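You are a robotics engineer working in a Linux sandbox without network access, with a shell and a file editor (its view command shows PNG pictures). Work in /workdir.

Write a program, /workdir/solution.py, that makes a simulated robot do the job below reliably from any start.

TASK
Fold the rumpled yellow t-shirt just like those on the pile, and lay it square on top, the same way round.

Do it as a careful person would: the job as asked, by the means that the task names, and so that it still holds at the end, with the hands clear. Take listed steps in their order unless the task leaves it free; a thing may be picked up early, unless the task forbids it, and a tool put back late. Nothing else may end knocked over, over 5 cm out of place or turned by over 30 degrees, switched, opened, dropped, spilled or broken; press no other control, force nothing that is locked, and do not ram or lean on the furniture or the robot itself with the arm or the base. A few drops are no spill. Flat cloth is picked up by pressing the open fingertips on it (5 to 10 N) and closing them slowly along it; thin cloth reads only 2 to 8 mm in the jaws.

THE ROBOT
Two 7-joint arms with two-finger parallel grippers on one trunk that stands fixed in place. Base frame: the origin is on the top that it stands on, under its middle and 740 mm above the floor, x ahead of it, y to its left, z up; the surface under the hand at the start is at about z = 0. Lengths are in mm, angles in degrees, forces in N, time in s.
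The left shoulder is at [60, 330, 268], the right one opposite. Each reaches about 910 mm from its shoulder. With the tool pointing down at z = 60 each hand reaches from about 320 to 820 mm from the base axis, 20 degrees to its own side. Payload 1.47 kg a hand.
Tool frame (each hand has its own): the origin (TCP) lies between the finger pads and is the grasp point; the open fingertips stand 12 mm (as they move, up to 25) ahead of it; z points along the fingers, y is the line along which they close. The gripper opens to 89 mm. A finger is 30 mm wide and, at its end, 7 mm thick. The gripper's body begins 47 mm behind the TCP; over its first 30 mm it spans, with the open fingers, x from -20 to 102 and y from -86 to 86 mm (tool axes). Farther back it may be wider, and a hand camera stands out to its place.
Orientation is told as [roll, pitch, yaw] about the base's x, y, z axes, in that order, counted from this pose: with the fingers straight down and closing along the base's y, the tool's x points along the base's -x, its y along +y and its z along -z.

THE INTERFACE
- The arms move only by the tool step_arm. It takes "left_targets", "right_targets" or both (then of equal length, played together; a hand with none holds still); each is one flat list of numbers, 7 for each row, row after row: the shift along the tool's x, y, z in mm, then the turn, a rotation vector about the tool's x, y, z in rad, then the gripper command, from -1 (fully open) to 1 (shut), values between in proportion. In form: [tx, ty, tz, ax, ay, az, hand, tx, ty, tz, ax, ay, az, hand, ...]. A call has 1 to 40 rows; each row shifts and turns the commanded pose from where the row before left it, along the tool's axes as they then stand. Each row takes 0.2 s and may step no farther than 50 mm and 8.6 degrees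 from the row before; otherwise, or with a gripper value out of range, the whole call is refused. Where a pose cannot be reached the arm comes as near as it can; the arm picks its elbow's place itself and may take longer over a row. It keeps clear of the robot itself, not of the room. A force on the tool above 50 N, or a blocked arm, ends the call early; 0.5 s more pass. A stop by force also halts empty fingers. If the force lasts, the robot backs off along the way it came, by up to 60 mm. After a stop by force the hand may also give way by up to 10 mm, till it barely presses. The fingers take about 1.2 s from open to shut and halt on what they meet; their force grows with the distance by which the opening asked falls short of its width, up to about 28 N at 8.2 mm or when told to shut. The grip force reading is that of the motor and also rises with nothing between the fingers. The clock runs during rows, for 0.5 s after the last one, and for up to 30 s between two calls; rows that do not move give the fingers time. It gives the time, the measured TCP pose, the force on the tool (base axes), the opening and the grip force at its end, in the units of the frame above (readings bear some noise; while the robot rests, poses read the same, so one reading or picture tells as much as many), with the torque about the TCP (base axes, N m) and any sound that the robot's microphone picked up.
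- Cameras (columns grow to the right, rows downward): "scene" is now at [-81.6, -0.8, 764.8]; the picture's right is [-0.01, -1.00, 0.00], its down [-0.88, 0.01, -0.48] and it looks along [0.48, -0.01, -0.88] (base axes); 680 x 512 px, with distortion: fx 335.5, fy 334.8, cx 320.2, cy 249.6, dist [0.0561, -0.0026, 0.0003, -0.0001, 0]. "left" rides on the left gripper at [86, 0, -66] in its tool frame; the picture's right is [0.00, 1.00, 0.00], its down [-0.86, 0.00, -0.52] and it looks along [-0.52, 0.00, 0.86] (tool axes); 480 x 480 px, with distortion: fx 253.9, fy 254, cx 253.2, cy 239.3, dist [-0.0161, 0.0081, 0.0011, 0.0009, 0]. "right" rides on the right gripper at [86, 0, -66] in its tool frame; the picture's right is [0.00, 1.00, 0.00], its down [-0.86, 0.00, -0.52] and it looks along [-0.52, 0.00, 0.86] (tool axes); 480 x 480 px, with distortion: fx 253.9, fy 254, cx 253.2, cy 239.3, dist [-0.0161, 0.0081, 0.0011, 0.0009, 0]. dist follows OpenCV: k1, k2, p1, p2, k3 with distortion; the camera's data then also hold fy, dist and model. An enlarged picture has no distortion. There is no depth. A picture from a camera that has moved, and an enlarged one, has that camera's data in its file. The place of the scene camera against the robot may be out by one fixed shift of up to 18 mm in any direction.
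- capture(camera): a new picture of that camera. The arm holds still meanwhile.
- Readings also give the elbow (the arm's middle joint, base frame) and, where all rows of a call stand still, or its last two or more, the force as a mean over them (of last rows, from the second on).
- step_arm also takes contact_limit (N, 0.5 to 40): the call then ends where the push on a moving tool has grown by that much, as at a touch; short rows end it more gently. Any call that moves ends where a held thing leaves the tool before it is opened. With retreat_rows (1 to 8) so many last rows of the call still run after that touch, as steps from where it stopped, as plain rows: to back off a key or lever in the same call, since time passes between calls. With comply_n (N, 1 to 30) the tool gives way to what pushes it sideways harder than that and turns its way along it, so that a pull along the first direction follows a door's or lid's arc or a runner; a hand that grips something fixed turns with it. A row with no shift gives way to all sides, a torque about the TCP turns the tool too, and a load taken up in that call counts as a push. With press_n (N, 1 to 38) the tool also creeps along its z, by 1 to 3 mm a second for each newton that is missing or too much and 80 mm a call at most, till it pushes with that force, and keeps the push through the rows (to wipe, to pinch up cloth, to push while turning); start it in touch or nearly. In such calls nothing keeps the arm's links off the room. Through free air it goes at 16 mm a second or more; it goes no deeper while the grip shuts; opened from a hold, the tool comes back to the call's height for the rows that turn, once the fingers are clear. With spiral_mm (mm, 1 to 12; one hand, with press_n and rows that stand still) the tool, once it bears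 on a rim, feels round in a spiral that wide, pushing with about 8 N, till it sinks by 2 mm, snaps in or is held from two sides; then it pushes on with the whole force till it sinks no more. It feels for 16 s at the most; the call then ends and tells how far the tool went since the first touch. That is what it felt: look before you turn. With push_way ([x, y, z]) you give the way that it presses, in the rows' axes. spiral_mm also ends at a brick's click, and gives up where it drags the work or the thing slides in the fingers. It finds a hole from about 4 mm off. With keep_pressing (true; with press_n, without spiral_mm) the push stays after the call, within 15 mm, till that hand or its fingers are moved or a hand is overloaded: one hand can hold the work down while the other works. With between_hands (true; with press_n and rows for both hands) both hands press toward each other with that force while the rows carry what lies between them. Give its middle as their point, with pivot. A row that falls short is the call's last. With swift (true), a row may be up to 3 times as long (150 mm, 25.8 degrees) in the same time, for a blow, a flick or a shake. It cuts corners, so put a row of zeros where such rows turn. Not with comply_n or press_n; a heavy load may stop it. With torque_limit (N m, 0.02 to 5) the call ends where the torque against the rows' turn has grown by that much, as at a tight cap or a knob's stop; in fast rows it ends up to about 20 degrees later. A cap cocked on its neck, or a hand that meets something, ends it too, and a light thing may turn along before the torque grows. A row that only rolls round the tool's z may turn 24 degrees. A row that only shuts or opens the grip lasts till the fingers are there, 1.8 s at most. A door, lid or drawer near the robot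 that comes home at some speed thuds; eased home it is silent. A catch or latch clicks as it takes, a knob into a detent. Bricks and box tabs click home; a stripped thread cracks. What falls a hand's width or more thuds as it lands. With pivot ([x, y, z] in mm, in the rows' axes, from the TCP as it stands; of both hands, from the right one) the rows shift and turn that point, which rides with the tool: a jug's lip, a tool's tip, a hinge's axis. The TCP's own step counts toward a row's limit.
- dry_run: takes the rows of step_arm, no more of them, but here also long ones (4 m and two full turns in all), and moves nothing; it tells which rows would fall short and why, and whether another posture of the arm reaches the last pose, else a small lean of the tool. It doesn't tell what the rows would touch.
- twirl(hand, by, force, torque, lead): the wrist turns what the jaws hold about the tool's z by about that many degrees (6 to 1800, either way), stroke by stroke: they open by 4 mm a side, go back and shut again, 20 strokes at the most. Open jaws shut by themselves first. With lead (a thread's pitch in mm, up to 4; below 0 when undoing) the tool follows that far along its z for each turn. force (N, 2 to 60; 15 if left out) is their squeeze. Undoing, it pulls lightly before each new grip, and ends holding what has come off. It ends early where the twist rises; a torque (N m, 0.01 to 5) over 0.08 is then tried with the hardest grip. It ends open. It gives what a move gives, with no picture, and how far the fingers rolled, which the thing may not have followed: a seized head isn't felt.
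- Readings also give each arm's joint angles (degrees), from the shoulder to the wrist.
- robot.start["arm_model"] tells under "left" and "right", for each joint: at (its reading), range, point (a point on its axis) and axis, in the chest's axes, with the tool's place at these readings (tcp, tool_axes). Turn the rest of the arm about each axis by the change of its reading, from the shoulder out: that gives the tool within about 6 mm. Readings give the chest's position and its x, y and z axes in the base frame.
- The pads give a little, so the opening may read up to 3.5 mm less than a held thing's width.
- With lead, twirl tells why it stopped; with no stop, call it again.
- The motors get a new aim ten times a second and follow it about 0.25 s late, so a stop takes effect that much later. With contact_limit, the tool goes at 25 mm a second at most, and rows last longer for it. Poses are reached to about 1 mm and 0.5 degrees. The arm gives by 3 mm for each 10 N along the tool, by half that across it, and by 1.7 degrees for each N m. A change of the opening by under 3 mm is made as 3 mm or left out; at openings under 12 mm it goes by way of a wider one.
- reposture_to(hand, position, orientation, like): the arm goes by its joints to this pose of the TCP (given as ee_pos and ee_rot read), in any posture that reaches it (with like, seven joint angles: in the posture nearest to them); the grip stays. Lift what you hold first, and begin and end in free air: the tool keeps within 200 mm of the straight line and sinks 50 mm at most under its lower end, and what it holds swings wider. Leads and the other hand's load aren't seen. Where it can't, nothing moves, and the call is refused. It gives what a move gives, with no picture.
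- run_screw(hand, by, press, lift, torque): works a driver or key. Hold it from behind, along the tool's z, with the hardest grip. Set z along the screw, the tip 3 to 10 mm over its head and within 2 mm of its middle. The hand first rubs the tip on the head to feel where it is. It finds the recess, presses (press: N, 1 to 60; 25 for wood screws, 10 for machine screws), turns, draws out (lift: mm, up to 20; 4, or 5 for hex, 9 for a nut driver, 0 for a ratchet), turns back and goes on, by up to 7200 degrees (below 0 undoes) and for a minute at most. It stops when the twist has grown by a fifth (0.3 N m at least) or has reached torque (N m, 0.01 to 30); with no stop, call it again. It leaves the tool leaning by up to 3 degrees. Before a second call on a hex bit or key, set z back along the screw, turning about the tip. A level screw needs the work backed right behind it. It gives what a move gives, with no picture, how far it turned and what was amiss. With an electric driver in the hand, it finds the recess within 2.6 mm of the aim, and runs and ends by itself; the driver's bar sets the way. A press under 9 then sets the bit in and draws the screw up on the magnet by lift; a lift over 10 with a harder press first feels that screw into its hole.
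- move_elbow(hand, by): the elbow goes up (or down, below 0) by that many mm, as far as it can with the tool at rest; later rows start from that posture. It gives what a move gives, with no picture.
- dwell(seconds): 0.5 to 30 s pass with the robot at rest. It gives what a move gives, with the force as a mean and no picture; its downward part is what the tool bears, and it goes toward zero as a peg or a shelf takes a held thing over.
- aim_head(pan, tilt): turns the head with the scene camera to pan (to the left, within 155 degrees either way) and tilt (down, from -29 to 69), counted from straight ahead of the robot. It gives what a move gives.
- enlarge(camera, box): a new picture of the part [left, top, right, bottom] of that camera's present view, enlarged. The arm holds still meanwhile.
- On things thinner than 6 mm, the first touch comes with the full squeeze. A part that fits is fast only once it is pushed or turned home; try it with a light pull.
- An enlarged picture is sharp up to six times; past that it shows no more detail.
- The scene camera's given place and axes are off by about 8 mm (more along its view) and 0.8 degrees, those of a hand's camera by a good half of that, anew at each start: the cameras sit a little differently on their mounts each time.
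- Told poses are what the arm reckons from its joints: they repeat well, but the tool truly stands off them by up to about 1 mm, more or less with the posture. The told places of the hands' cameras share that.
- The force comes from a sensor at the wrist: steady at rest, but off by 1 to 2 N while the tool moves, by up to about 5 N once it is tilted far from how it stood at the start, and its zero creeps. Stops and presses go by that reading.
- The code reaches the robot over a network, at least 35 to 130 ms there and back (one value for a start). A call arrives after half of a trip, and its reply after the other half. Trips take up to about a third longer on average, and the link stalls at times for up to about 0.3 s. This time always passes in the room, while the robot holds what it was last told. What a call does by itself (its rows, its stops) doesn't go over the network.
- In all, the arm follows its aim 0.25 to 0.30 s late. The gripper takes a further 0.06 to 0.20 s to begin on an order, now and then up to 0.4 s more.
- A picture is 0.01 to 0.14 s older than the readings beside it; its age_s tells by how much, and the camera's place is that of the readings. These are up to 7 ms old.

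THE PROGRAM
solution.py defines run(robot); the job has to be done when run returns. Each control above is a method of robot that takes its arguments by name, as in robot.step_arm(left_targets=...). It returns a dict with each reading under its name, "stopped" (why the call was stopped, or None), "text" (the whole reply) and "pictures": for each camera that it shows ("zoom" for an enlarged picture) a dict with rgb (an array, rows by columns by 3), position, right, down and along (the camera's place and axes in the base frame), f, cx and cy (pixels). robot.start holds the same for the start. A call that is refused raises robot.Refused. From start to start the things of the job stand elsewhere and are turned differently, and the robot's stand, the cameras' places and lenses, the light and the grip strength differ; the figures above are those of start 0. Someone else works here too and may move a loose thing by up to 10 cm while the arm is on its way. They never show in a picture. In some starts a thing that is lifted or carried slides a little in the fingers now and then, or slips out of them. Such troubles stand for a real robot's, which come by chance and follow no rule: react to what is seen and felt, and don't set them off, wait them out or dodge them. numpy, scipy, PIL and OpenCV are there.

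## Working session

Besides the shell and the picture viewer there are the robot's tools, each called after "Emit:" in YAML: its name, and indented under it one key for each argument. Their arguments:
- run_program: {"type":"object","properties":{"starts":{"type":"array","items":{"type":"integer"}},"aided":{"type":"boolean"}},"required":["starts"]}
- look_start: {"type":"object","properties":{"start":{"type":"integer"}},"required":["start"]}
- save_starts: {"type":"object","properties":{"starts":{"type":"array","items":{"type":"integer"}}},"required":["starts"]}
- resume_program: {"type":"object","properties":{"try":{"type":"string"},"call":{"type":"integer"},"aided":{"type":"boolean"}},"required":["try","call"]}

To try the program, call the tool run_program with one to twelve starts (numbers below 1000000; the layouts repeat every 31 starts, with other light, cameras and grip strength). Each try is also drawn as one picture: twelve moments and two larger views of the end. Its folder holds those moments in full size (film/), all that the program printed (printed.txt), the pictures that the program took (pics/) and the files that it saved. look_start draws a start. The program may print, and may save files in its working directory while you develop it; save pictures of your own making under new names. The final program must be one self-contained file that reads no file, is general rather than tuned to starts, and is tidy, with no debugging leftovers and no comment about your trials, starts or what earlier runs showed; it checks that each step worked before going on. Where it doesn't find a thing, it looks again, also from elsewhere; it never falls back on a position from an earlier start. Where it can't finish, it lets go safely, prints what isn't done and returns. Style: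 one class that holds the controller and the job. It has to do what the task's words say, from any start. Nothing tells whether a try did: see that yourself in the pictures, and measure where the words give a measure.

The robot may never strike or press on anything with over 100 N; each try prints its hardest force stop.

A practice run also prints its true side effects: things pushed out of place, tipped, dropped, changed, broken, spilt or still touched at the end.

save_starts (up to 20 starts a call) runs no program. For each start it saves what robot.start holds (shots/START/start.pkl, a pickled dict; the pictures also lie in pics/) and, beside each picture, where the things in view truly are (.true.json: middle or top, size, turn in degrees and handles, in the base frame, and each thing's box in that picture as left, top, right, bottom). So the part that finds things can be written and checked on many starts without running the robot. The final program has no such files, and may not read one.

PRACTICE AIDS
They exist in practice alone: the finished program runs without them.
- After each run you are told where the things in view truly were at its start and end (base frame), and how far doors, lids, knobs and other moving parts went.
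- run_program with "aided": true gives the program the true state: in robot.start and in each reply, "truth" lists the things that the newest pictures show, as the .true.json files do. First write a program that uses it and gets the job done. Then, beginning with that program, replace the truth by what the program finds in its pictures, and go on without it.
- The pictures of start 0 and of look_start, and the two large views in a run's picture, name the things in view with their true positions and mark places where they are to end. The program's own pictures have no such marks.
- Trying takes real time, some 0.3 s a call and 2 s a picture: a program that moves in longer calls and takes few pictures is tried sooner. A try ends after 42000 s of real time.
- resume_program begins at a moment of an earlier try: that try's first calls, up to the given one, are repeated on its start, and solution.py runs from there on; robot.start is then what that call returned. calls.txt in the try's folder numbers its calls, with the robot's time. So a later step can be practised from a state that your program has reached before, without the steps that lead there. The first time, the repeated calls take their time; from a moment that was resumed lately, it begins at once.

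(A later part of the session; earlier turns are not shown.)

```bash
cd /workdir/dev; sed -n 1,330p job.py
```

```text
    def edges(self, cloth, shirt, stations):
        """The cloth's edges at each distance along a frame: the left one under 1, the right one under -1."""
        across = np.arange(-500, 501.0)
        points = np.stack(np.meshgrid(stations, across, indexing="ij"), -1)
        inside = self.lookup(cloth, placed(points, shirt[:2], shirt[2])) > 0.5
        return {1: across[::-1][inside[:, ::-1].argmax(1)] * inside.any(1), -1: across[inside.argmax(1)] * inside.any(1)}

    def ends(self, cloth, shirt, offsets):
        """The cloth's ends at each distance to the left of a frame: the far one under 1, the near one under -1."""
        return self.edges(cloth, shirt - [0, 0, 90], -np.asarray(offsets))

    def daisy_place(self, daisy, shirt, height):
        """Where on the shirt its daisy shows, if it lies at that height; None unless most of it does."""
        if daisy.sum() * CELL ** 2 < 0.6 * DAISY_AREA:
            return None
        return local(self.shadow(at_height(self.grid[daisy].mean(0), 4.0), height), shirt[:2], shirt[2])

    def hem_corner(self, cloth, shirt, side):
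        """The tip and direction of the cloth's corner at one end of the hem."""
        points = local(self.outline(cloth), shirt[:2], shirt[2])
        score = points @ unit(135 * side) - 2 * np.maximum(length(points - SHIRT_SIDE[0] * side) - 70, 0)
        return placed(points[score > score.max() - 3].mean(0), shirt[:2], shirt[2]), shirt[2] + 135 * side

    def sleeve(self, cloth, shirt, side):
        """The tip and direction of the outermost cloth that can be pinched on one side, at the sleeves' level."""
        places = self.grid[self.inside_by(cloth) > 20]
        points = local(places, shirt[:2], shirt[2])
        score = (side * points[:, 1] - 0.02 * (points[:, 0] - SLEEVE) ** 2
                 - 4 * np.maximum(55 - self.lookup(self.from_pile, places), 0))
        direction = shirt[2] + 90 * side
        return places[score.argmax()] + 20 * unit(direction), direction

    def free_tips(self, cloth):
        """The tips of the cloth that are in plain sight and away from the hands."""
        hidden = self.hidden()
        return [tip for tip in self.tips(cloth) if not self.lookup(hidden, tip[0] + 10 * unit(tip[1]))
                and all(length(tip[0] - self.pose[hand][:2]) > 70 for hand in HANDS if self.holds(hand))]

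    def find_hem(self, cloth, holder=None):
        """Seek a straight edge of the hem's length between free square corners, else between one and the holder.

        Returns the corner (tip, direction) that each hand has to take for both to hold the hem, or None.
        """
        depth, hidden = self.inside_by(cloth), self.hidden()
        square = [tip[:2] for tip in self.free_tips(cloth) if tip[2] < 120]
        free = [(a[0], b[0], 308, dict(zip(HANDS, sorted((a, b), key=lambda tip: -tip[0][1]))))
                for a, b in itertools.combinations(square, 2)]
        held = [(tip[0], self.pose[holder][:2], 284, {OTHER[holder]: tip}) for tip in square if holder]

        def flaw(edge):
            a, b, expected, corners = edge
            between = np.linspace(a, b, 21)[2:-2]
            astray = np.abs(self.lookup(depth, between)) * (self.lookup(hidden, between) < 0.5)
            skew = max(abs(abs(wrap(direction - bearing(a + b - 2 * tip))) - 133) for tip, direction in corners.values())
            flaws = np.array([abs(length(b - a) - expected) / 32, astray.max() / 17, skew / 23])
            self.note("hem?", a, b.round(), flaws.round(2))
            return 0.8 * flaws.max() + 0.2 * flaws.mean()

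        for edges in (free, held):
            least, best = min(((flaw(edge), edge[3]) for edge in edges), key=lambda pair: pair[0], default=(1, None))
            if least < 1:
                return best
        return None

    def look(self, around):
        """Masks of the shirt and its daisy, from an enlarged picture that takes in the given points of the table."""
        picture = self.zoom(at_height(self.hull(around)[:, None] + 90 * unit(np.arange(0, 360, 45)), 0.0))
        cloth, daisy = self.see_shirt(picture)
        self.note("look", picture)
        if cloth.sum() * CELL ** 2 < 12000:
            raise Lost("the shirt is not where it was laid")
        return cloth, daisy

    def search(self, find):
        """What find(picture) gives; where that is None, it is tried with the head and the empty hands turned aside."""
        found = find(self.capture())
        if found is None:
            for pan, y in ((-25, 160), (25, 160), (0, 560)):
                self.move({hand: self.goal(hand, [340, y * SIDE[hand]]) for hand in HANDS}, 80)
                found = find(self.aim(pan))
                if found is not None:
                    break
            self.move({hand: self.parked(hand) for hand in HANDS}, 80)
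            self.aim(0)
        return found

    def see_heap(self, picture):
        """The mask of the shirt, wherever on the table it lies, or None."""
        cloth, _ = self.see_shirt(picture)
        return self.look(self.grid[cloth])[0] if cloth.sum() * CELL ** 2 > 14000 else None

    def see_pile(self, picture):
        rough = self.find_pile(picture, PILE_TOP)
        if rough is None:
            return None
        picture = self.zoom(at_height(rough[:2] + 200 * unit(np.arange(0, 360, 45)), PILE_TOP))
        self.note("pile picture", picture)
        return self.find_pile(picture, PILE_TOP)

    def locate_pile(self):
        """Find the pile, also after it has been moved, and map the room round it."""
        pile = self.search(self.see_pile)
        if pile is None:
            raise GiveUp("the pile is not in sight") if self.pile is None else Lost("the pile is covered")
        self.pile = pile
        self.map_room()

    def watch_pile(self):
        """Follow the pile if someone has moved it."""
        picture = self.capture()
        rough = self.find_pile(picture, PILE_TOP)
        if rough is not None and length(rough[:2] - self.pile[:2]) > 25:
            pile = self.see_pile(picture)
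            if pile is not None:
                self.pile = pile
                self.map_room()

    # -------------------------------------------------------------- planning
    # A frame is [x, y, direction]. Cloth that is laid out trails from the frame's origin along its
    # direction. Its way is 1 if the left hand is on the frame's left, else -1.

    def map_room(self):
        """Maps of how much room there is for cloth and for each hand, on the table and high above it."""
        self.from_pile = -self.inside_by(self.fill(placed(FOLDED_OUTLINE * PILE_SIZE, self.pile[:2], self.pile[2])))
        from_post = length(self.grid - [30, 0])
        radius = {hand: length(self.grid - SHOULDER[hand]) for hand in HANDS}
        self.clear = np.minimum.reduce([self.from_pile - 20, from_post - 70, radius["left"] - 80, radius["right"] - 80,
                                        self.grid[..., 0] - 60])
        self.room = np.minimum.reduce([self.clear, self.table + 5, -self.inside_by(self.pile_shadow(4.0, 10))])
        for hand in HANDS:
            self.aloft[hand] = np.minimum.reduce([radius[OTHER[hand]] - 210, from_post - 135, radius[hand] - 165,
                                                  0.6 * (790 - radius[hand]), self.grid[..., 0] - 100])
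            self.ease[hand] = np.minimum.reduce([self.aloft[hand], self.from_pile - 55, self.table - 15])
        self.way = min((1, -1), key=lambda way: max(
            length(placed([0, 50 * way * SIDE[hand]], self.pile[:2], self.pile[2]) - SHOULDER[hand]) for hand in HANDS))
        self.stage = self.place_to_drape(480, 280, 1)

    @staticmethod
    def arms_apart(points):
        """How far apart the arms are, seen from above, with the hands at these points; negative if they cross."""
        gaps, crossed = [], True
        for hand in HANDS:
            reach = points[hand] - SHOULDER[hand]
            other = local(points[OTHER[hand]], SHOULDER[hand], bearing(reach))
            gaps.append(np.hypot(np.maximum(other[..., 0] - length(reach), 0), other[..., 1]))
            crossed = crossed & (SIDE[hand] * other[..., 1] > 0)
        return np.minimum(*gaps) * np.where(crossed, -1, 1)

    def best_place(self, liked, turns, margins):
        """The frame, facing liked plus one of the turns, that leaves the most room; and what its lack of room costs.

        margins(at, apart) lists the margins. at(map, points) is the map's least value at points of the
        frame, and apart(points) is the room between the arms with each hand at its point.
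        """
        origins = self.grid[100:420:6, 160:641:6].reshape(-1, 2)
        best = None
        for turn in turns:
            def at(plan, points):
                cells = np.round((placed(points, origins[:, None], liked + turn) - PLAN_CORNER) / CELL).astype(int)
                return plan[tuple(np.clip(cells[..., i], 0, PLAN_SHAPE[i] - 1) for i in (0, 1))].min(-1)

            def apart(points):
                return self.arms_apart({hand: placed(points[hand], origins, liked + turn) for hand in HANDS}) - 110

            values = np.array(margins(at, apart))
            cost = (np.maximum(45 - values, 0) ** 2 + 6 * np.minimum(values, 0) ** 2).sum(0)
            cost += 0.01 * origins[:, 1] ** 2 + 0.5 * turn ** 2
            i = np.argmin(cost)
            if best is None or cost[i] < best[1]:
                best = np.r_[origins[i], liked + turn], cost[i], values[:, i]
        self.note("place", best[0], round(best[1]), best[2].round())
        return best[:2]

    def place_to_draw(self, hand):
        """Where one hand can drag the hanging shirt out, from the frame's origin along its direction."""
        from_other = length(self.grid - self.parked(OTHER[hand])[:2]) - 190
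        return self.best_place(90 * SIDE[hand], np.arange(-60, 61, 15), lambda at, apart: [
            at(self.room, [[x, y] for x in (-30, 100, 200) for y in (-100, 100)]), at(self.clear, [[300, 0]]) + 25,
            at(self.aloft[hand], [[0, 0]]) - 70, at(self.aloft[hand], [[DRAW, 0]]) - 30, at(from_other, [[0, 0]]),
            at(self.ease[OTHER[hand]], [[40, -60], [40, 60]]) - 30, apart({hand: [DRAW, 0], OTHER[hand]: [60, 0]})])[0]

    def place_to_drape(self, width, drop, way):
        """Where the hands can lay the stretched shirt out that way and reach its trailing corners."""
        side = {hand: way * SIDE[hand] * width / 2 for hand in HANDS}
        return self.best_place(90 - 90 * way, np.arange(-40, 41, 10), lambda at, apart: [
            at(self.room, cover([[0, width / 2], [drop, width / 3], [drop, -width / 3], [0, -width / 2]])),
            *(at(self.ease[hand], [[0, side[hand]]]) - 10 for hand in HANDS),
            *(at(self.ease[hand], [[drop - 20, 0.6 * side[hand]]]) for hand in HANDS),
            *(apart({hand: [0, side[hand]], OTHER[hand]: [drop - 20, 0.45 * side[hand]]}) for hand in HANDS),
            *(at(self.aloft[hand], [[drop + 50, side[hand]]]) + 20 for hand in HANDS)])[0]

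    def place_to_swap(self, way):
        """Where, and on what bend, the hem can be put down so that either hand reaches either of its corners."""
        def place(liked):
            def margins(at, apart):
                values = [at(self.room, cover([[0, 150], [130, 150], [130, -150], [0, -150]])),
                          at(self.clear, [[SWAP_RUN - 80, y] for y in (-120, 0, 120)]) + 20]
                for x, line, plan in ((14, 90 * way, self.ease), (14, -90 * way, self.ease),
                                      (SWAP_RUN, 90 * way + bend, self.aloft)):
                    points = {hand: [x, 0] + 145 * SIDE[hand] * unit(line) for hand in HANDS}
                    values += [apart(points), *(at(plan[hand], [points[hand]]) for hand in HANDS)]
                return values

            bend = wrap(90 - liked - 90 * way) / 2
            return *self.best_place(liked, np.arange(-24, 25, 6), margins), bend

        frame, _, bend = min(place(90), place(-90), key=lambda choice: choice[1])
        return frame, bend

    def place_to_fold(self, start, end):
        """Where the shirt can be laid flat and folded, its collar the same way as the pile's.

        The hands that lay it come down from start to end, as counted from its hem.
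        """
        def margins(at, apart):
            values = [at(self.room, cover(SHIRT * [1, 0.9])), at(self.room, SHIRT) + 15,
                      at(self.clear, [[470, t] for t in (-170, 0, 170)]) + 25,
                      at(self.clear, [[s, t] for s in CREASE_ENDS for t in (-195, 195)]) + 10]
            for hand in HANDS:
                side = self.way * SIDE[hand]
                values += [at(self.ease[hand], [[end, 145 * side], [CROSS_CREASE, 57 * side]]),
                           at(self.aloft[hand], [[start, 145 * side]]) + 20]
                ends = [{one: [s, SIDE_CREASE * side] for one, s in zip(order, CREASE_ENDS)}
                        for order in (HANDS, HANDS[::-1])]
                values.append(np.maximum(*(np.minimum.reduce([
                    apart(points), *(at(self.ease[one], [[s, t], [s, -0.7 * t]]) for one, (s, t) in points.items())])
                    for points in ends)))
            return values

        return self.best_place(90 - 90 * self.way, np.arange(-64, 65, 8), margins)[0]

    # -------------------------------------------------------------- handling

    def headings(self, hand, point, direction):
        """The headings at which the jaws close across direction and both fingertips meet the table."""
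        arm = bearing(point - SHOULDER[hand])
        lean = length(self.reach_lean(hand, np.r_[point, TIP, 0, 0, 0]))
        slack = np.degrees(np.arcsin(min(1, 5 / max(lean, 1))))
        twists = wrap(direction - arm + np.array([0, 180]))
        twists += np.clip(wrap(2 * twists) / 2, -slack, slack) - wrap(2 * twists) / 2
        return [arm + twist for twist in twists if abs(twist) < TWIST + 12]

    def facing(self, hand, point, direction, start=None):
        """The heading, reached by the shorter turn, at which the held corner points in direction."""
        heading = (self.pose[hand] if start is None else start)[3]
        arm = bearing(np.asarray(point) - SHOULDER[hand])
        return np.clip(heading + wrap(direction - self.outward[hand] - heading), arm - TWIST, arm + TWIST)

    def tip_pose(self, hand, point, height, heading, lean=(0, 0), opening=0):
        """The pose that brings the fingertips to a point and height."""
        pose = np.r_[point, height + TIP, heading, lean, opening]
        for _ in range(2):
            pose[:3] = np.r_[point, height] - TIP * self.attitude(hand, pose[None])[0].apply([0, 0, 1])
        return pose

    def grip_pose(self, hand, point, heading, lean=(0, 0), level=0):
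        """The pose in which the open fingertips stand just over cloth that lies on a level."""
        return self.tip_pose(hand, point, level + 6 + 0.27 * length(lean), heading, lean, PINCH)

    def ranked(self, options):
        """All pairings of the hands' possible paths, as (cost, paths), first those that suit the arms best.

        Each hand's options are (how much it is disliked, path).
        """
        def rated(hand, dislike, path):
            wound = max(abs(self.twist(hand, pose)) for pose in path)
            cost = (dislike + 0.2 * wound + 4 * max(wound - TWIST, 0) + 0.06 * abs(path[0][3] - self.pose[hand][3])
                    + 4 * max(40 - self.lookup(self.aloft[hand], path[0][:2]), 0))
            return cost, path, np.array([self.arm_balls(hand, pose) for pose in path])

        choices = []
        for left, right in itertools.product(*([rated(hand, *option) for option in options.get(hand, [(0, [self.pose[hand]])])]
                                               for hand in HANDS)):
            gaps = self.clearance(left[2], right[2])
            cost = left[0] + right[0] + max(25 - gaps.min(), 0) + 4 * np.maximum(5 - gaps, 0).sum()
            choices.append((cost, {hand: option[1] for hand, option in zip(HANDS, (left, right)) if hand in options}))
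        return sorted(choices, key=lambda choice: choice[0])

    def approach(self, poses):
        """Bring empty hands down to their poses from above."""
        paths = {}
        for hand, pose in poses.items():
            hover = pose[2] + 75
            paths[hand] = [self.clear_of_cloth(hand, hover), self.goal(hand, z=hover, start=pose),
                           self.goal(hand, z=pose[2] + 14, start=pose), pose]
        self.travel(paths, [60, 100, 36, 14])

    def pinch(self, poses):
        """Set the open fingertips on the cloth, press, and close them slowly along it."""
        try:
            self.approach(poses)
        except Lost:
            self.park(list(poses))
            self.approach(poses)
        for _ in range(3):
            rows = {hand: [self.goal(hand, z=self.pose[hand][2] - 0.2 * (i % 2 == 0), opening=share * self.pose[hand][6])
                           for i, share in enumerate((1, 1, 0.8, 0.6, 0.4, 0.2, 0, 0, 0))] for hand in poses}
            if not self.move(rows, press_n=7):
                break
            for hand in poses:
                self.pose[hand][6] = self.reading[hand + "_gripper_width"]
        for hand in poses:
            self.pose[hand][6] = 0

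    def grasp(self, paths):
        """Pinch the cloth where the hands' paths begin."""
        self.pinch({hand: path[0] for hand, path in paths.items()})
        if not all(self.holds(hand) for hand in paths):
            raise Lost("a pinch caught nothing")

    def clear_of_cloth(self, hand, z):
        """The pose at which a hand is at least at height z, and no nearer to its arm's base than is safe there."""
        offset = self.pose[hand][:2] - SHOULDER[hand]
        point = SHOULDER[hand] + offset * max(1, 175 / length(offset))
        return self.goal(hand, point, max(z, self.pose[hand][2]))

    def carry(self, paths, steps=46):
        """A move at whose end these hands still have to hold the shirt."""
        self.travel(paths, steps, 35)
        if not all(self.holds(hand) for hand in paths):
            raise Lost("the shirt slipped out of the fingers")

    def release(self, hands=HANDS):
        self.move({hand: self.goal(hand, opening=45) for hand in hands})

    def withdraw(self, opening):
        """Open the leaning hands a little and draw them back along their fingers, so that the fold stays put."""
        rise = {hand: opening / 2 * np.sin(np.radians(length(self.pose[hand][4:6]))) for hand in HANDS}
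        self.move({hand: [self.goal(hand, z=self.pose[hand][2] + share * rise[hand], opening=opening)
```

```bash
cd /workdir/dev; sed -n 330,769p job.py
```

```text
        self.move({hand: [self.goal(hand, z=self.pose[hand][2] + share * rise[hand], opening=opening)
                          for share in (0.5, 1, 1.01)] for hand in HANDS})
        back = {hand: self.pose[hand][:3] - 45 * self.command[hand][1].apply([0, 0, 1]) for hand in HANDS}
        self.move({hand: self.goal(hand, back[hand][:2], back[hand][2]) for hand in HANDS}, 20)
        self.park()

    def park(self, hands=HANDS):
        options = {hand: [] for hand in hands}
        for hand, rise, share in itertools.product(hands, (100, 50), (1, 0.4)):
            lifted = self.clear_of_cloth(hand, min(max(self.pose[hand][2] + rise, 125), 250))
            lifted[4:6] *= share
            options[hand].append((6 - 0.05 * rise - share, np.linspace(lifted, self.parked(hand), 6)))
        paths = self.ranked(options)[0][1]
        self.move({hand: path[[0, -1]] for hand, path in paths.items()}, [50, 110])
        for hand in hands:
            joints = self.reading[hand + "_joint angles"]
            if max(abs(joints[0]), abs(joints[2])) > 50 or length(self.pose[hand][:3] - self.parked(hand)[:3]) > 30:
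                self.set_posture(hand)

    def put_down(self):
        """Lay whatever is held on the free part of the table and take the hands away."""
        holding = [hand for hand in HANDS if self.holds(hand)]
        if any(self.pose[hand][2] > 60 for hand in holding):
            idle = [hand for hand in HANDS if hand not in holding]
            if idle:
                self.release(idle)
                self.park(idle)
            width = np.clip(self.span(), 130, 300) if len(holding) == 2 else 0
            self.move({hand: [self.clear_of_cloth(hand, 330)] + [
                self.goal(hand, placed([x, SIDE[hand] * width / 2], self.stage[:2], self.stage[2]), z)
                for x, z in ((260, max(self.pose[hand][2], 330)), (60, 70))] for hand in holding})
        self.release()
        self.park()

    # ------------------------------------------------------------- spreading

    def take_corners(self, corners, inset=20, level=0):
        """Pinch a corner (tip, direction) with each given hand.

        The splay, by which the corners point behind the line between the hands, is kept from then on, so that
        the cloth is not twisted. A hand that takes one alone leaves its wrist room for the opposite splay.
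        """
        points = {hand: corners[hand][0] if hand in corners else self.pose[hand][:2] for hand in HANDS}
        paired = all(hand in corners or self.holds(hand) for hand in HANDS)
        aside = {hand: wrap(direction - bearing(tip - points[OTHER[hand]])) * paired
                 for hand, (tip, direction) in corners.items()}
        self.splay = np.clip(np.mean([SIDE[hand] * aside[hand] for hand in corners]), -SPLAY, SPLAY)
        splays = (self.splay, -self.splay) if len(corners) == 1 else (self.splay,)
        options = {}
        for hand, (tip, direction) in corners.items():
            turn = wrap(90 * SIDE[hand] - direction + aside[hand]) - aside[hand]
            point = tip - inset * unit(direction)
            options[hand] = [(lean, [self.grip_pose(hand, point, heading, -lean * unit(direction), level)] + [
                self.goal(hand, [450, 150 * SIDE[hand]], 500, heading + turn + SIDE[hand] * splay, (0, 0))
                for splay in splays]) for heading in self.headings(hand, point, direction) for lean in (0, 20)]
        cost, paths = self.ranked(options)[0]
        self.note("take", {hand: np.round(path[0]).tolist() for hand, path in paths.items()}, round(cost))
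        for hand, path in paths.items():
            self.outward[hand] = corners[hand][1] - path[0][3]
        self.pinch({hand: path[0] for hand, path in paths.items()})
        weak = [hand for hand in corners if self.reading[hand + "_gripper_width"] < FIRM_GRIP]
        if weak:
            self.release(weak)
            self.grasp({hand: [self.goal(hand, paths[hand][0][:2] - 14 * unit(corners[hand][1]), start=paths[hand][0])]
                        for hand in weak})

    def take_hem(self, cloth, shirt):
        """Pinch the hem's corners of the laid shirt, each with the hand that has to hold it for the last lay."""
        self.take_corners({hand: self.hem_corner(cloth, shirt, self.way * SIDE[hand]) for hand in HANDS})

    def take_shoulders(self, cloth, shirt):
        """Pinch the laid shirt where its shoulders meet its sleeves."""
        corners = {}
        for hand in HANDS:
            side = self.way * SIDE[hand]
            end = np.clip(self.ends(cloth, shirt, [side * SHOULDER_TIP[1]])[1][0], SHOULDER_TIP[0] - 20, SHOULDER_TIP[0] + 8)
            corners[hand] = placed([end, side * SHOULDER_TIP[1]], shirt[:2], shirt[2]), shirt[2] + 45 * side
        self.take_corners(corners, 26)

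    def take_tip(self):
        """Pinch the sharpest tip of the crumpled shirt. Returns the hand that holds it."""
        self.watch_pile()
        cloth = self.see_heap(self.scene) if self.over_pile else self.search(self.see_heap)
        if cloth is None:
            return self.take_off_pile()
        choices = [(angle + 0.5 * max(30 - self.lookup(self.ease[hand], tip), 0) + 0.05 * length(tip - SHOULDER[hand]),
                    hand, tip, direction) for tip, direction, angle in self.tips(cloth) for hand in HANDS
                   if self.lookup(self.ease[hand], tip) > -45]
        if not choices:
            raise GiveUp("no corner of the shirt is within reach")
        _, hand, tip, direction = min(choices, key=lambda choice: choice[0])
        self.take_corners({hand: (tip, direction)}, 23)
        return hand

    def take_off_pile(self):
        """Lift the shirt off the pile by its last crease and take it by its far end. Returns the hand that holds it."""
        if not self.over_pile:
            raise GiveUp("the shirt is not in sight")
        tip = placed([-70, 0], self.pile[:2], self.pile[2])
        hand = max(HANDS, key=lambda hand: min(self.lookup(self.aloft[hand], tip), 40) - 0.02 * length(tip - SHOULDER[hand]))
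        self.take_corners({hand: (tip, bearing(tip - SHOULDER[hand]))}, 0, self.pile[3] + FOLDED_HEIGHT + 10)
        self.draw_out(hand)
        self.release([hand])
        self.park([hand])
        return OTHER[hand]

    def draw_out(self, hand):
        """Hang the shirt from one hand, drag its lower end over the table and pinch that with the other."""
        *start, direction = self.place_to_draw(hand)
        top = self.goal(hand, start, 560, self.facing(hand, start, direction), (0, 0))
        self.carry({hand: [self.clear_of_cloth(hand, 240), top]}, 60)
        self.over_pile = False
        self.carry({hand: [self.goal(hand, placed([x, 0], start, direction), z) for x, z in ((15, 490), (DRAW, 250))]}, 36)
        cloth, _ = self.look(placed([[x, y] for x in (-60, DRAW) for y in (-120, 120)], start, direction))
        tips = self.tips(cloth)
        if not tips:
            raise Lost("the shirt's lower end does not show")
        self.take_corners({OTHER[hand]: min(tips, key=lambda tip: tip[0] @ unit(direction) + 0.3 * tip[2])[:2]}, 23)

    def pair(self, middle, z, line, width, start=None):
        """Poses of both hands, width apart on a line that runs from the right hand to the left."""
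        poses = {}
        for hand in HANDS:
            point, last = middle + SIDE[hand] * width / 2 * unit(line), start and start[hand]
            heading = self.facing(hand, point, line - 90 + SIDE[hand] * (90 + self.splay), last)
            poses[hand] = self.goal(hand, point, z, heading, (0, 0))
        return poses

    def span(self):
        return length(self.measured("left")[0] - self.measured("right")[0])

    def swing(self, middle, z, line, width):
        """Poses that take both hands, width apart, to a line in three even stages."""
        left, right = (self.pose[hand][:3] for hand in HANDS)
        first = np.r_[(left + right)[:2] / 2, max(left[2], right[2], 110), bearing(left - right)]
        last = np.r_[middle, z, 90 + wrap(line - 90)]
        first[3] = 90 + wrap(first[3] - 90)
        stages = []
        for share in (0.33, 0.67, 1):
            x, y, z, line = first + share * (last - first)
            stages.append(self.pair(np.array([x, y]), z, line, width, stages[-1] if stages else None))
        return stages

    def hold_up(self):
        """Lift the shirt by both hands and draw it taut. Returns how far it hangs and the way that lays it face up."""
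        middle, line = placed([200, 0], self.stage[:2], self.stage[2]), self.stage[2] + 90
        stages = [{hand: self.clear_of_cloth(hand, 70) for hand in HANDS}]
        stages += self.swing(middle, 520, line, max(self.span() - 15, 230))
        self.carry({hand: [poses[hand] for poses in stages] for hand in HANDS}, [46, 70, 80, 70])
        self.move(self.pair(middle, 520, line, 570), 5, contact_limit=3)
        if not all(self.holds(hand) for hand in HANDS):
            raise Lost("the shirt slipped out of the fingers")
        drop, face_near = self.see_hanging()
        return drop, -1 if face_near else 1

    def lay(self, frame, way, drop, run, bend=0):
        """Drag the hanging shirt down over the table, from run ahead of the frame's origin back to it.

        The line between the hands starts turned by bend.
        """
        width, line = self.span() - 8, frame[2] + 90 * way
        stages = self.swing(placed([run, 0], frame[:2], frame[2]), max(drop + 70, 380), line + bend, width)
        for x, z in ((run, drop + 20), (170, 180), (35, TIP + 24), (0, TIP + 11)):
            stages.append(self.pair(placed([x, 0], frame[:2], frame[2]), z, line + bend * x / run, width, stages[-1]))
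        for poses, hand in itertools.product(stages[:5], HANDS):
            poses[hand][4] = -np.clip(0.16 * (260 - min(pose[0] for pose in poses.values())), 0, 26)
        self.carry({hand: [poses[hand] for poses in stages] for hand in HANDS}, [60, 60, 55, 40, 34, 34, 20])

    def drape(self, way, drop, holder):
        """Lay the stretched shirt out that way and take its hem if that shows, else the tip that trails farthest.

        The holder is a hand that may keep its corner for the hem. Returns the hand that took such a tip, if any.
        """
        drop = np.clip(drop, 240, 450)
        frame = self.place_to_drape(self.span(), drop - 30, way)
        self.lay(frame, way, drop, drop + 40)
        cloth, _ = self.look(placed([[x, y] for x in (0, 340) for y in (-240, 240)], frame[:2], frame[2]))
        if corners := self.find_hem(cloth, holder):
            self.release(list(corners))
            self.take_corners(corners)
            return None
        tips = self.free_tips(cloth)
        if not tips:
            raise Lost("no corner of the shirt lies free")
        tip = max(tips, key=lambda tip: local(tip[0], frame[:2], frame[2])[0] - 0.7 * tip[2])
        hand = min(HANDS, key=lambda hand: length(tip[0] - self.pose[hand][:2]))
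        self.release([hand])
        self.take_corners({hand: tip[:2]}, 23)
        return hand

    def lay_out(self, frame, way, start, end, bend=0):
        """Lay the shirt out in a frame and let go. Returns its mask and that of its daisy.

        The hands come down from start to end, as counted from its hem.
        """
        ahead = 1 if start > end else -1
        held = np.r_[placed([end, 0], frame[:2], frame[2]), frame[2] + 90 - 90 * ahead]
        self.lay(held, ahead * way, SHIRT_DROP if start > end else SHIRT_DROP - 40, abs(start - end), bend)
        self.release()
        self.park()
        self.watch_pile()
        return self.look(placed(SHIRT, frame[:2], frame[2]))

    def swap_hands(self, way):
        """Put the hem down crosswise and hold it up again, each of its corners in the other hand."""
        frame, bend = self.place_to_swap(way)
        self.take_hem(self.lay_out(frame, way, 14 + SWAP_RUN, 14, bend)[0], frame)
        self.hold_up()

    def lay_flat(self):
        """Lay the shirt out by its hem; while that helps, lay it again by its shoulders and its hem in turn.

        Returns its mask and frame once it lies flat and face up; else the hands take its sleeves.
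        """
        by_hem = True
        for lays in range(4):
            start, end = BY_HEM if by_hem else BY_SHOULDERS
            frame = self.place_to_fold(start, end)
            cloth, daisy = self.lay_out(frame, self.way, start, end)
            shirt, matched = self.match_shirt(cloth, frame)
            sides = self.edges(cloth, shirt, np.arange(110.0, 231, 15))
            width = (sides[1] - sides[-1]).min()
            hem = self.ends(cloth, shirt, [-SIDE_CREASE, SIDE_CREASE])[-1].max()
            place = self.daisy_place(daisy, shirt, 4.0)
            astray = np.inf if place is None else length(place - [DAISY, 0])
            self.note("flat", shirt.round(), round(matched, 2), width, hem, daisy.sum() * CELL ** 2, place, by_hem)
            if astray < 16 and matched > 0.78 - 0.03 * lays and width > 292 - 4 * lays and hem < 32 + 8 * lays and lays >= RELAY:
                return cloth, shirt
            face_down = daisy.sum() * CELL ** 2 < 0.2 * DAISY_AREA and matched > 0.65 and width > 270
            if lays == 3 or not (face_down or (astray < 36 and width > 250)):
                break
            by_hem = face_down or not by_hem
            (self.take_hem if by_hem else self.take_shoulders)(cloth, shirt)
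            self.hold_up()
            if face_down:
                self.swap_hands(-self.way)
        self.take_corners({hand: self.sleeve(cloth, frame, self.way * SIDE[hand]) for hand in HANDS})
        return None

    def spread(self):
        """Change grips until the hands hold the hem, and lay the shirt flat, face up. Returns its mask and frame.

        Each drape runs the other way than the one before, so the corner taken last is not turned over.
        """
        self.draw_out(self.take_tip())
        trail, holder = 1, None
        for _ in range(GRIPS):
            drop, way = self.hold_up()
            if 240 < self.span() < 356 and drop > 345:
                if way != self.way:
                    self.swap_hands(way)
                if flat := self.lay_flat():
                    return flat
                trail, holder, drop = -self.way, None, self.hold_up()[0]
            trail, holder = -trail, self.drape(trail, drop, holder)
        raise Lost("the shirt does not come to lie flat")

    # --------------------------------------------------------------- folding

    def tuck_side(self, cloth, shirt, side, crease, overshoot):
        """Lift one side by the ends of its crease, swing it under and lay the crease back. Returns the new masks."""
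        hem = self.ends(cloth, shirt, crease[0] + [-25, 25])[-1].max()
        shoulder = self.ends(cloth, shirt, crease[1] + [-22, 22])[1].min()
        stations = np.clip([hem + 14, shoulder - 8], [10, 360], [80, CREASE_ENDS[1]])
        ends = placed(np.c_[stations, np.interp(stations, CREASE_ENDS, crease)], shirt[:2], shirt[2])
        inward = -unit(shirt[2] + 90 * side)
        arc = ((30, 30, 0), (157, 157, 0), (70 - overshoot, 58, 0.5), (14 - overshoot, 14, 1))
        choices = []
        for order in (HANDS, HANDS[::-1]):
            options = {}
            for hand, point, stretch in zip(order, ends, (-4, 4)):
                taut = point + stretch * unit(shirt[2])
                options[hand] = [(45 - lean, [self.grip_pose(hand, point, heading)] + [
                    self.tip_pose(hand, taut + x * inward, z, heading, share * lean * inward) for x, z, share in arc])
                    for heading in self.headings(hand, point, shirt[2]) for lean in (45, 33, 20)]
            choices += self.ranked(options)[:3]
        paths = self.in_reach(sorted(choices, key=lambda choice: choice[0]))
        self.note("tuck", side, stations, crease.round())
        self.grasp(paths)
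        self.carry({hand: path[1:] for hand, path in paths.items()}, [30, 30, 22, 22])
        self.withdraw(24)
        return self.look(placed(SHIRT, shirt[:2], shirt[2]))

    def folded_edge(self, cloth, shirt, side):
        """Where a folded side runs at the two ends of its crease."""
        stations = np.arange(70.0, 371, 20)
        edge = self.edges(cloth, shirt, stations)[side]
        line = np.polyfit(stations, edge, 1)
        self.note("edge", side, edge.astype(int).tolist(), np.polyval(line, CREASE_ENDS).round())
        if np.abs(edge - np.polyval(line, stations)).max() > 14 or np.abs(side * edge - 88).max() > 42:
            raise Lost("a side did not go under")
        return np.polyval(line, CREASE_ENDS)

    def tuck_sides(self, cloth, shirt):
        """Fold both sides under. Returns the frame of the strip that is left, at its cross crease, and its width."""
        cloth, daisy = self.tuck_side(cloth, shirt, 1, np.full(2, SIDE_CREASE), 14)
        left, place = self.folded_edge(cloth, shirt, 1), self.daisy_place(daisy, shirt, 10.0)
        half = SIDE_CREASE + 6 if place is None else np.interp(place[0], CREASE_ENDS, left) - place[1]
        crease = left - np.clip(half, 74, 94) - SIDE_CREASE + [0, CREASE_TAPER]
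        cloth, daisy = self.tuck_side(cloth, shirt, -1, crease, 4)
        left, right = (self.folded_edge(cloth, shirt, side) for side in (1, -1))
        hem, collar = placed(np.c_[CREASE_ENDS, (left + right) / 2], shirt[:2], shirt[2])
        strip = np.r_[hem, shirt[2] + wrap(bearing(collar - hem) - shirt[2])]
        place = self.daisy_place(daisy, strip, 11.0)
        self.note("strip", strip.round(1), (left - right).round(), round(half), place, daisy.sum() * CELL ** 2,
                  np.percentile(local(self.grid[cloth], hem, strip[2])[:, 0], [0.1, 99.95]).round())
        if place is None or abs(place[1]) > 18 or np.abs(left - right - 170).max() > 26:
            raise Lost("the folded sides did not leave an even strip")
        return np.r_[placed([place[0] - DAISY + CROSS_CREASE, 0], hem, strip[2]), strip[2]], (left - right).mean()

    def stack_paths(self, hand, strip, width):
        """The options for a hand to lift the strip by its cross crease and draw it, doubled, onto the pile.

        The hand should not roll about the strip's length on the way, or the side beyond it bulges.
        """
        side = self.way * SIDE[hand]
        across = side * (width / 2 - CROSS_GRIP)
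        point = placed([0, across], strip[:2], strip[2])
        top = self.pile[3]
        pile = np.r_[self.pile[:2], strip[2] + wrap(self.pile[2] - strip[2])]
        above = np.r_[placed([LANDING[0][0], 0], pile[:2], pile[2]), pile[2]]
        stages = [(strip, 0, 50, 0), (strip, 0, top + 245, 0)]
        stages += [(strip + share * (above - strip), 0, top + 250, 0) for share in (0.33, 0.67, 1)]
        stages += [(pile, x, top + z, share) for x, z, share in LANDING]
        directions = np.array([strip[2]] + [stage[0][2] for stage in stages])
        options = []
        for heading, spread, last in itertools.product(self.headings(hand, point, strip[2] + 90), (2, 12, 20, 28, 36, 44),
                                                       (35, 20, 5, -10, -25)):
            path = [self.grip_pose(hand, point, heading, placed([0, -side * spread], 0, strip[2]))]
            for frame, x, z, share in stages:
                path.append(self.tip_pose(hand, placed([x, across + 2 * side], frame[:2], frame[2]), z,
                                          heading + frame[2] - strip[2], placed([share * last, -side * (spread + CROSS_ROLL)], 0, frame[2])))
            path = np.array(path)
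            tilt, roll = local(path[:, 4:6] + self.reach_lean(hand, path), 0, directions).T
            options.append((2 * np.abs(roll[-len(LANDING):] - roll[0] + side * CROSS_ROLL).max() + 4 * abs(tilt[0]) + abs(spread - 12)
                            + 0.6 * (35 - tilt[-1]) + 0.3 * abs(last - tilt[-1]), path))
        return options

    def in_reach(self, choices):
        """The first of the ranked paths that a dry run finds free, else the very first."""
        for cost, paths in choices[:16]:
            rows = {hand: np.array([self.goal(hand, z=path[0][2] + 75, start=path[0]), *path])
                    for hand, path in paths.items()}
            text = self.robot.dry_run(**{hand + "_targets": self.targets(hand, rows[hand]) for hand in rows})["text"]
            self.note("dry", round(cost), text[:200], {hand: path[-1].round().tolist() for hand, path in paths.items()})
            if "short by" not in text:
                return paths
        return choices[0][1]

    def stack(self, strip, width):
        """Fold the strip in half by lifting it at its middle, lay it on the pile and see that it lies well."""
        self.locate_pile()
        bare = self.survey(self.pile[3])
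        paths = self.in_reach(self.ranked({hand: self.stack_paths(hand, strip, width) for hand in HANDS}))
        self.grasp(paths)
        self.over_pile = True
        self.carry({hand: path[1:7] for hand, path in paths.items()}, [30, 40, 36, 36, 30, 20])
        self.note("carried")
        self.carry({hand: path[7:] for hand, path in paths.items()}, 22)
        self.withdraw(30)
        self.compare(bare, self.survey(self.pile[3] + FOLDED_HEIGHT))

    # -------------------------------------------------------------- checking

    def overlook(self):
        """A picture from a hand's camera held straight over the pile."""
        choices = []
        for hand in HANDS:
            options = []
            for heading in bearing(self.pile[:2] - SHOULDER[hand]) + np.array([0, -50, 50, -95, 95]):
                pose = np.r_[self.pile[:2], 340, heading, 15 * unit(heading), OPEN]
                for _ in range(3):
                    pose[:3] = np.r_[self.pile[:2], 430] - self.attitude(hand, pose[None])[0].apply(HAND_CAMERA)
                options.append((4 * length(self.reach_lean(hand, pose)), [pose]))
            choices += self.ranked({hand: options})[:1]
        (hand, path), = min(choices, key=lambda choice: choice[0])[1].items()
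        self.move({hand: path}, 110)
        picture = self.robot.capture(camera=hand)["pictures"][hand]
        self.note("pile picture", picture)
        self.move({hand: self.parked(hand)}, 110)
        return picture

    def survey(self, height):
        """How far the cloth at that height reaches along each of the pile's four sides, and where its daisy lies."""
        plan = self.resample(self.overlook(), at_height(self.grid, height), np.zeros(6))
        near = (self.from_pile < 90) & (plan.max(-1) > 0)
        yellow, white, heart = self.colours(plan, self.wood_colour(plan, near & (self.from_pile > 30) & (self.table > 60)))
        cloth = self.despeckled(yellow & near)
        daisy = self.largest(self.hugged((white | heart) & near, cloth))
        cloth = self.largest(cv2.dilate(daisy.astype(np.uint8), np.ones((5, 5), np.uint8)).astype(bool) | cloth)
        sides = self.edges(cloth, self.pile[:3], np.arange(-130.0, 131, 2))
        ends = self.ends(cloth, self.pile[:3], np.arange(-110.0, 111, 2))
        reach = np.array([np.percentile(profile, [60, 99]) for profile in (ends[1], -ends[-1], sides[1], -sides[-1])])
        points = local(self.grid[daisy], self.pile[:2], self.pile[2])
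        self.note("survey", reach.round().tolist(), len(points) * CELL ** 2, points.sum(0) / max(len(points), 1))
        return reach, points

    def compare(self, bare, laid):
        """See from the surveys before and after that the shirt lies square on the pile, as neat as those under it."""
        overhang, jut = (laid[0] - bare[0])[:, 1], (laid[0] @ [-1, 1])[1:]
        if len(laid[1]) * CELL ** 2 < 0.8 * DAISY_AREA:
            raise Lost("the shirt's front does not lie smooth on top")
        shift = laid[1].mean(0) - (bare[1].mean(0) if len(bare[1]) else [-DAISY_OFFSET, 0])
        self.note("laid", overhang.round(), jut.round(), shift.round())
        if overhang.max() > 22 or np.abs(overhang.reshape(2, 2).sum(1)).max() > 22 or (np.abs(shift) > [26, 20]).any():
            raise Lost("the shirt does not lie square on the pile")
        if jut.max() > 15:
            raise Lost("cloth sticks out of the pile")

    # ------------------------------------------------------------------- job

    def prepare(self):
        for hand in HANDS:
            self.set_posture(hand)
        self.aim(0)
        self.calibrate()
        self.move({hand: self.parked(hand) for hand in HANDS}, 110)
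        self.find_table(self.capture())
        self.locate_pile()

    def work(self):
        self.prepare()
        for _ in range(ATTEMPTS):
            try:
                self.stack(*self.tuck_sides(*self.spread()))
                return
            except Lost as trouble:
                print(f"Starting over: {trouble}.")
                self.put_down()
            if self.reading["clock"] > LAST_START:
                break
        raise GiveUp("it could not be folded neatly")

    def run(self):
        try:
            self.work()
        except (GiveUp, self.robot.Refused) as reason:
            print(f"The shirt is not folded on the pile: {reason}.")
            if any(self.holds(hand) for hand in self.pose):
                self.put_down()
```

```bash
cd /workdir/dev; sed -n 318,392p core.py; cat log.py exp.py; ls; ls ../runs | tail -30
```

```text
        low = np.clip(pixels.min(0), 0, size - 60)
        high = np.clip(pixels.max(0), low + 60, size)
        picture = self.robot.enlarge(camera="scene", box=np.r_[low, high].astype(int).tolist())["pictures"]["zoom"]
        self.note("zoom")
        return picture

    def plan_view(self, picture, z=4.0):
        """The picture laid out on the level at height z; rows run along x, columns along y."""
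        return self.resample(picture, at_height(self.grid, z))

    def shadow(self, points, z):
        """Where the scene camera sees points against the level at height z."""
        eye = np.asarray(self.scene["position"]) + self.camera_error[:3]
        points = np.asarray(points, float)
        return eye[:2] + (points[..., :2] - eye[:2]) * (eye[2] - z) / (eye[2] - points[..., 2:3])

    @staticmethod
    def lookup(plan, points):
        cells = (np.asarray(points, float) - PLAN_CORNER) / CELL
        return ndimage.map_coordinates(plan, cells.reshape(-1, 2).T, output=float, order=1,
                                       mode="nearest").reshape(cells.shape[:-1])

    @staticmethod
    def fill(polygon):
        mask = np.zeros(PLAN_SHAPE, np.uint8)
        cells = (np.asarray(polygon) - PLAN_CORNER)[:, ::-1] / CELL
        return cv2.fillPoly(mask, [np.round(cells * 16).astype(np.int32)], 1, shift=4) > 0

    @staticmethod
    def hull(points):
        return cv2.convexHull(np.asarray(points, np.float32))[:, 0].astype(float)

    @staticmethod
    def inside_by(mask):
        """Distance to the edge of a mask, positive inside."""
        inside, outside = (cv2.distanceTransform(m.astype(np.uint8), cv2.DIST_L2, 5) for m in (mask, ~mask))
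        return np.clip(CELL * (inside - outside) - np.where(mask, 0.5, -0.5) * CELL, -2000, 2000)

    @staticmethod
    def largest(mask):
        labels, count = ndimage.label(mask)
        return labels == 1 + np.argmax(np.bincount(labels.ravel(), minlength=2)[1:]) if count else mask

    @staticmethod
    def despeckled(mask):
        return cv2.morphologyEx(mask.astype(np.uint8), cv2.MORPH_OPEN, np.ones((3, 3), np.uint8)) > 0

    def hugged(self, mask, cloth):
        """The part of a mask that lies in the holes and narrow bays of the cloth."""
        return self.despeckled(mask & (self.inside_by(self.inside_by(cloth) > -60) > 52))

    def find_fingertips(self, hand, picture):
        """The pixel at which the end of the shut, black fingers shows, or None."""
        position, turn = self.measured(hand)
        across, ahead = np.meshgrid(np.arange(-75.0, 76), np.arange(-75.0, 76), indexing="ij")
        frame = turn.as_matrix()
        points = position + across[..., None] * frame[:, 0] + (ahead + TIP)[..., None] * frame[:, 2]
        light = np.log(self.resample(picture, points).max(-1).astype(np.float32) + 25)
        u, v = np.meshgrid(np.arange(-24, 25), np.arange(-26, 11), indexing="ij")
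        finger = np.clip(np.maximum(np.abs(u) - 15, v) + 0.5, 0, 1).astype(np.float32)
        match = cv2.matchTemplate(light, finger, cv2.TM_CCOEFF_NORMED)
        row, column = np.unravel_index(np.argmax(match), match.shape)
        self.note("fingertip", hand, match.max(), row + 24 - 75, column + 26 - 75)
        if match.max() < 0.75:
            return None
        return position + TIP * frame[:, 2], self.project(picture, points[row + 24, column + 26])

    def calibrate(self):
        """Show the fingertips to the scene camera and correct its place and aim by them."""
        sights = []
        for x, y, z in ((420, 230, 150), (325, 125, 140), (430, 90, 130)):
            poses = {}
            for hand in HANDS:
                position = np.array([x, y * SIDE[hand], z], float)
                ray = position - self.scene["position"]


import time,builtins,pickle
_log=open('log.txt','w')
def print(*a,**k):
    builtins.print(*a,file=_log,**k); _log.flush()
class Timeout(Exception): pass
class Logged(ShirtFolder):
    shots=0
    limit=265
    def note(s,*w):
        if w[0]=='move':
            L=s.reading
            print(f"t={L['clock']} {w[2] or ''} rows={len(next(iter(w[1].values())))} {'STOP '+L['stopped'][:90] if L['stopped'] else ''}")
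            bad=False
            for h,p in w[1].items():
                m=length(s.measured(h)[0]-p[-1][:3]); bad|=m>9 and 'contact_limit' not in w[2]
                print('    ',h[0],np.round(p[-1]).astype(int).tolist(),'at',L[h+'_ee_pos'],'miss',round(m,1),'F',L[h+'_wrist_force'],'w',L[h+'_gripper_width'],L[h+'_finger_force'],'q',np.round(L[h+'_joint angles']).astype(int).tolist())
            T=[x for x in L['text'].split('\n') if x and not x.startswith(('left_','right_','clock','chest','head'))]
            if bad or any('short' in x or 'sound' in x or 'heard' in x for x in T): print('   TEXT',' | '.join(T)[:700])
            if L['clock']>s.limit: raise Timeout()
        elif w[0]=='hem?' and w[3].max()>1.6: pass
        elif w[0]=='zoom': print('zoom')
        elif w[0]=='carried':
            p=(s.pose['left']+s.pose['right'])[:2]/2; s.zoom(at_height(p+170*unit(np.arange(0,360,45)),np.array([40,330]*4)))
        elif w[0] in('look','pile picture'):
            s.shots+=1; name=f"{'L' if w[0]=='look' else 'P'}{s.shots:02d}"; print('dump',name); s.dump(name,pic=w[1]); s.stereo=getattr(s,'want',0); s.want=0
        else: print(*w)
    def compare(s,a,b):
        try: super().compare(a,b); print('CHECK OK')
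        except Lost as e: print('CHECK FAILED',e); s.limit=min(s.limit,s.reading['clock']+60); raise
    def overlook(s):
        s.want=s.over_pile; return super().overlook()
    def move(s,paths,*a,**k):
        if getattr(s,'stereo',None) and len(paths)==1:
            (h,_),=paths.items(); s.stereo=None
            for i,d in enumerate((90,-90)):
                p=s.pose[h].copy() if i==0 else p
                super().move({h:s.goal(h,p[:2]+d*unit(p[3]+90),p[2]-50,start=p)},110); r=s.robot.capture(camera=h)
                s.dump(f'S{s.shots:02d}_{i}',pic=r['pictures'][h])
            print('truth',[t for t in r.get('truth',[]) if t['name']=='daisy t-shirt'])
        return super().move(paths,*a,**k)
    def dump(s,name,**k):
        pickle.dump(dict(k,err=s.camera_error,wood=s.wood,pile=s.pile,pose=dict(s.pose),reading={a:b for a,b in s.reading.items() if a!='pictures'},scene={a:(b if a!='rgb' else b[:,:,:1]*0) for a,b in s.scene.items()},table=s.table.astype('f2')),open(name+'.pkl','wb'))


def run(robot):
    import traceback
    global RELAY,CROSS_ROLL
    V={(276.0, -11.0): (0, 12), (327.0, 125.0): (1, 12), (272.0, 58.0): (1, 12), (329.0, 126.0): (0, 12), (379.0, -25.0): (1, 5), (311.0, 39.0): (0, 12), (336.0, 34.0): (0, 5), (239.0, 87.0): (1, 12), (266.0, -58.0): (0, 12), (315.0, -62.0): (1, 12), (314.0, 23.0): (1, 5), (370.0, -27.0): (0, 5)}
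    c=[t for t in robot.start['truth'] if t['name']=='daisy t-shirt'][0]['centre'][:2] if robot.start.get('truth') else [0,0]
    RELAY,CROSS_ROLL=V[min(V,key=lambda k:length(np.array(k)-c))]; print('variant',RELAY,CROSS_ROLL)
    try: Logged(robot).run()
    except Timeout: print('TIMEOUT')
    except Exception: print(traceback.format_exc())
base.py
col.py
core.py
core_v1.py
core_v2.py
core_v3.py
core_v4.py
core_v5.py
core_v6.py
e1.py
e2.py
e3.py
e4.py
e7.py
ed.py
exp.py
fit2.py
g1.py
g2.py
g3.py
g4.py
g5.py
g6.py
g7.py
g8.py
g9.py
geo.py
h1.py
h2.py
h3.py
h4.py
h5.py
h6.py
half.npy
job.py
job_v1.py
job_v3.py
job_v4.py
job_v5.py
job_v6.py
k1.py
kin.py
layouts.pkl
ld.py
log.py
m2.py
m3.py
maps.py
mk5.py
mklay.py
mkprobe.py
mkprobe2.py
mkres.py
mock.py
mock2.py
mockres.py
mont.py
p1.py
part5.py
pe.py
pics.py
probe2.pkl
show.py
st.py
t1.py
t2.py
t3.py
t4.py
vis.py
x1.py
x2.py
x3.py
018_start229
018_start232
018_start236
018_start239
018_start244
018_start245
019_start248
019_start249
019_start251
019_start253
019_start256
019_start257
019_start260
019_start263
019_start267
019_start270
019_start275
019_start276
020_start279
020_start283
020_start286
020_start287
020_start288
020_start289
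020_start292
020_start293
020_start295
020_start296
020_start303
020_start307
```

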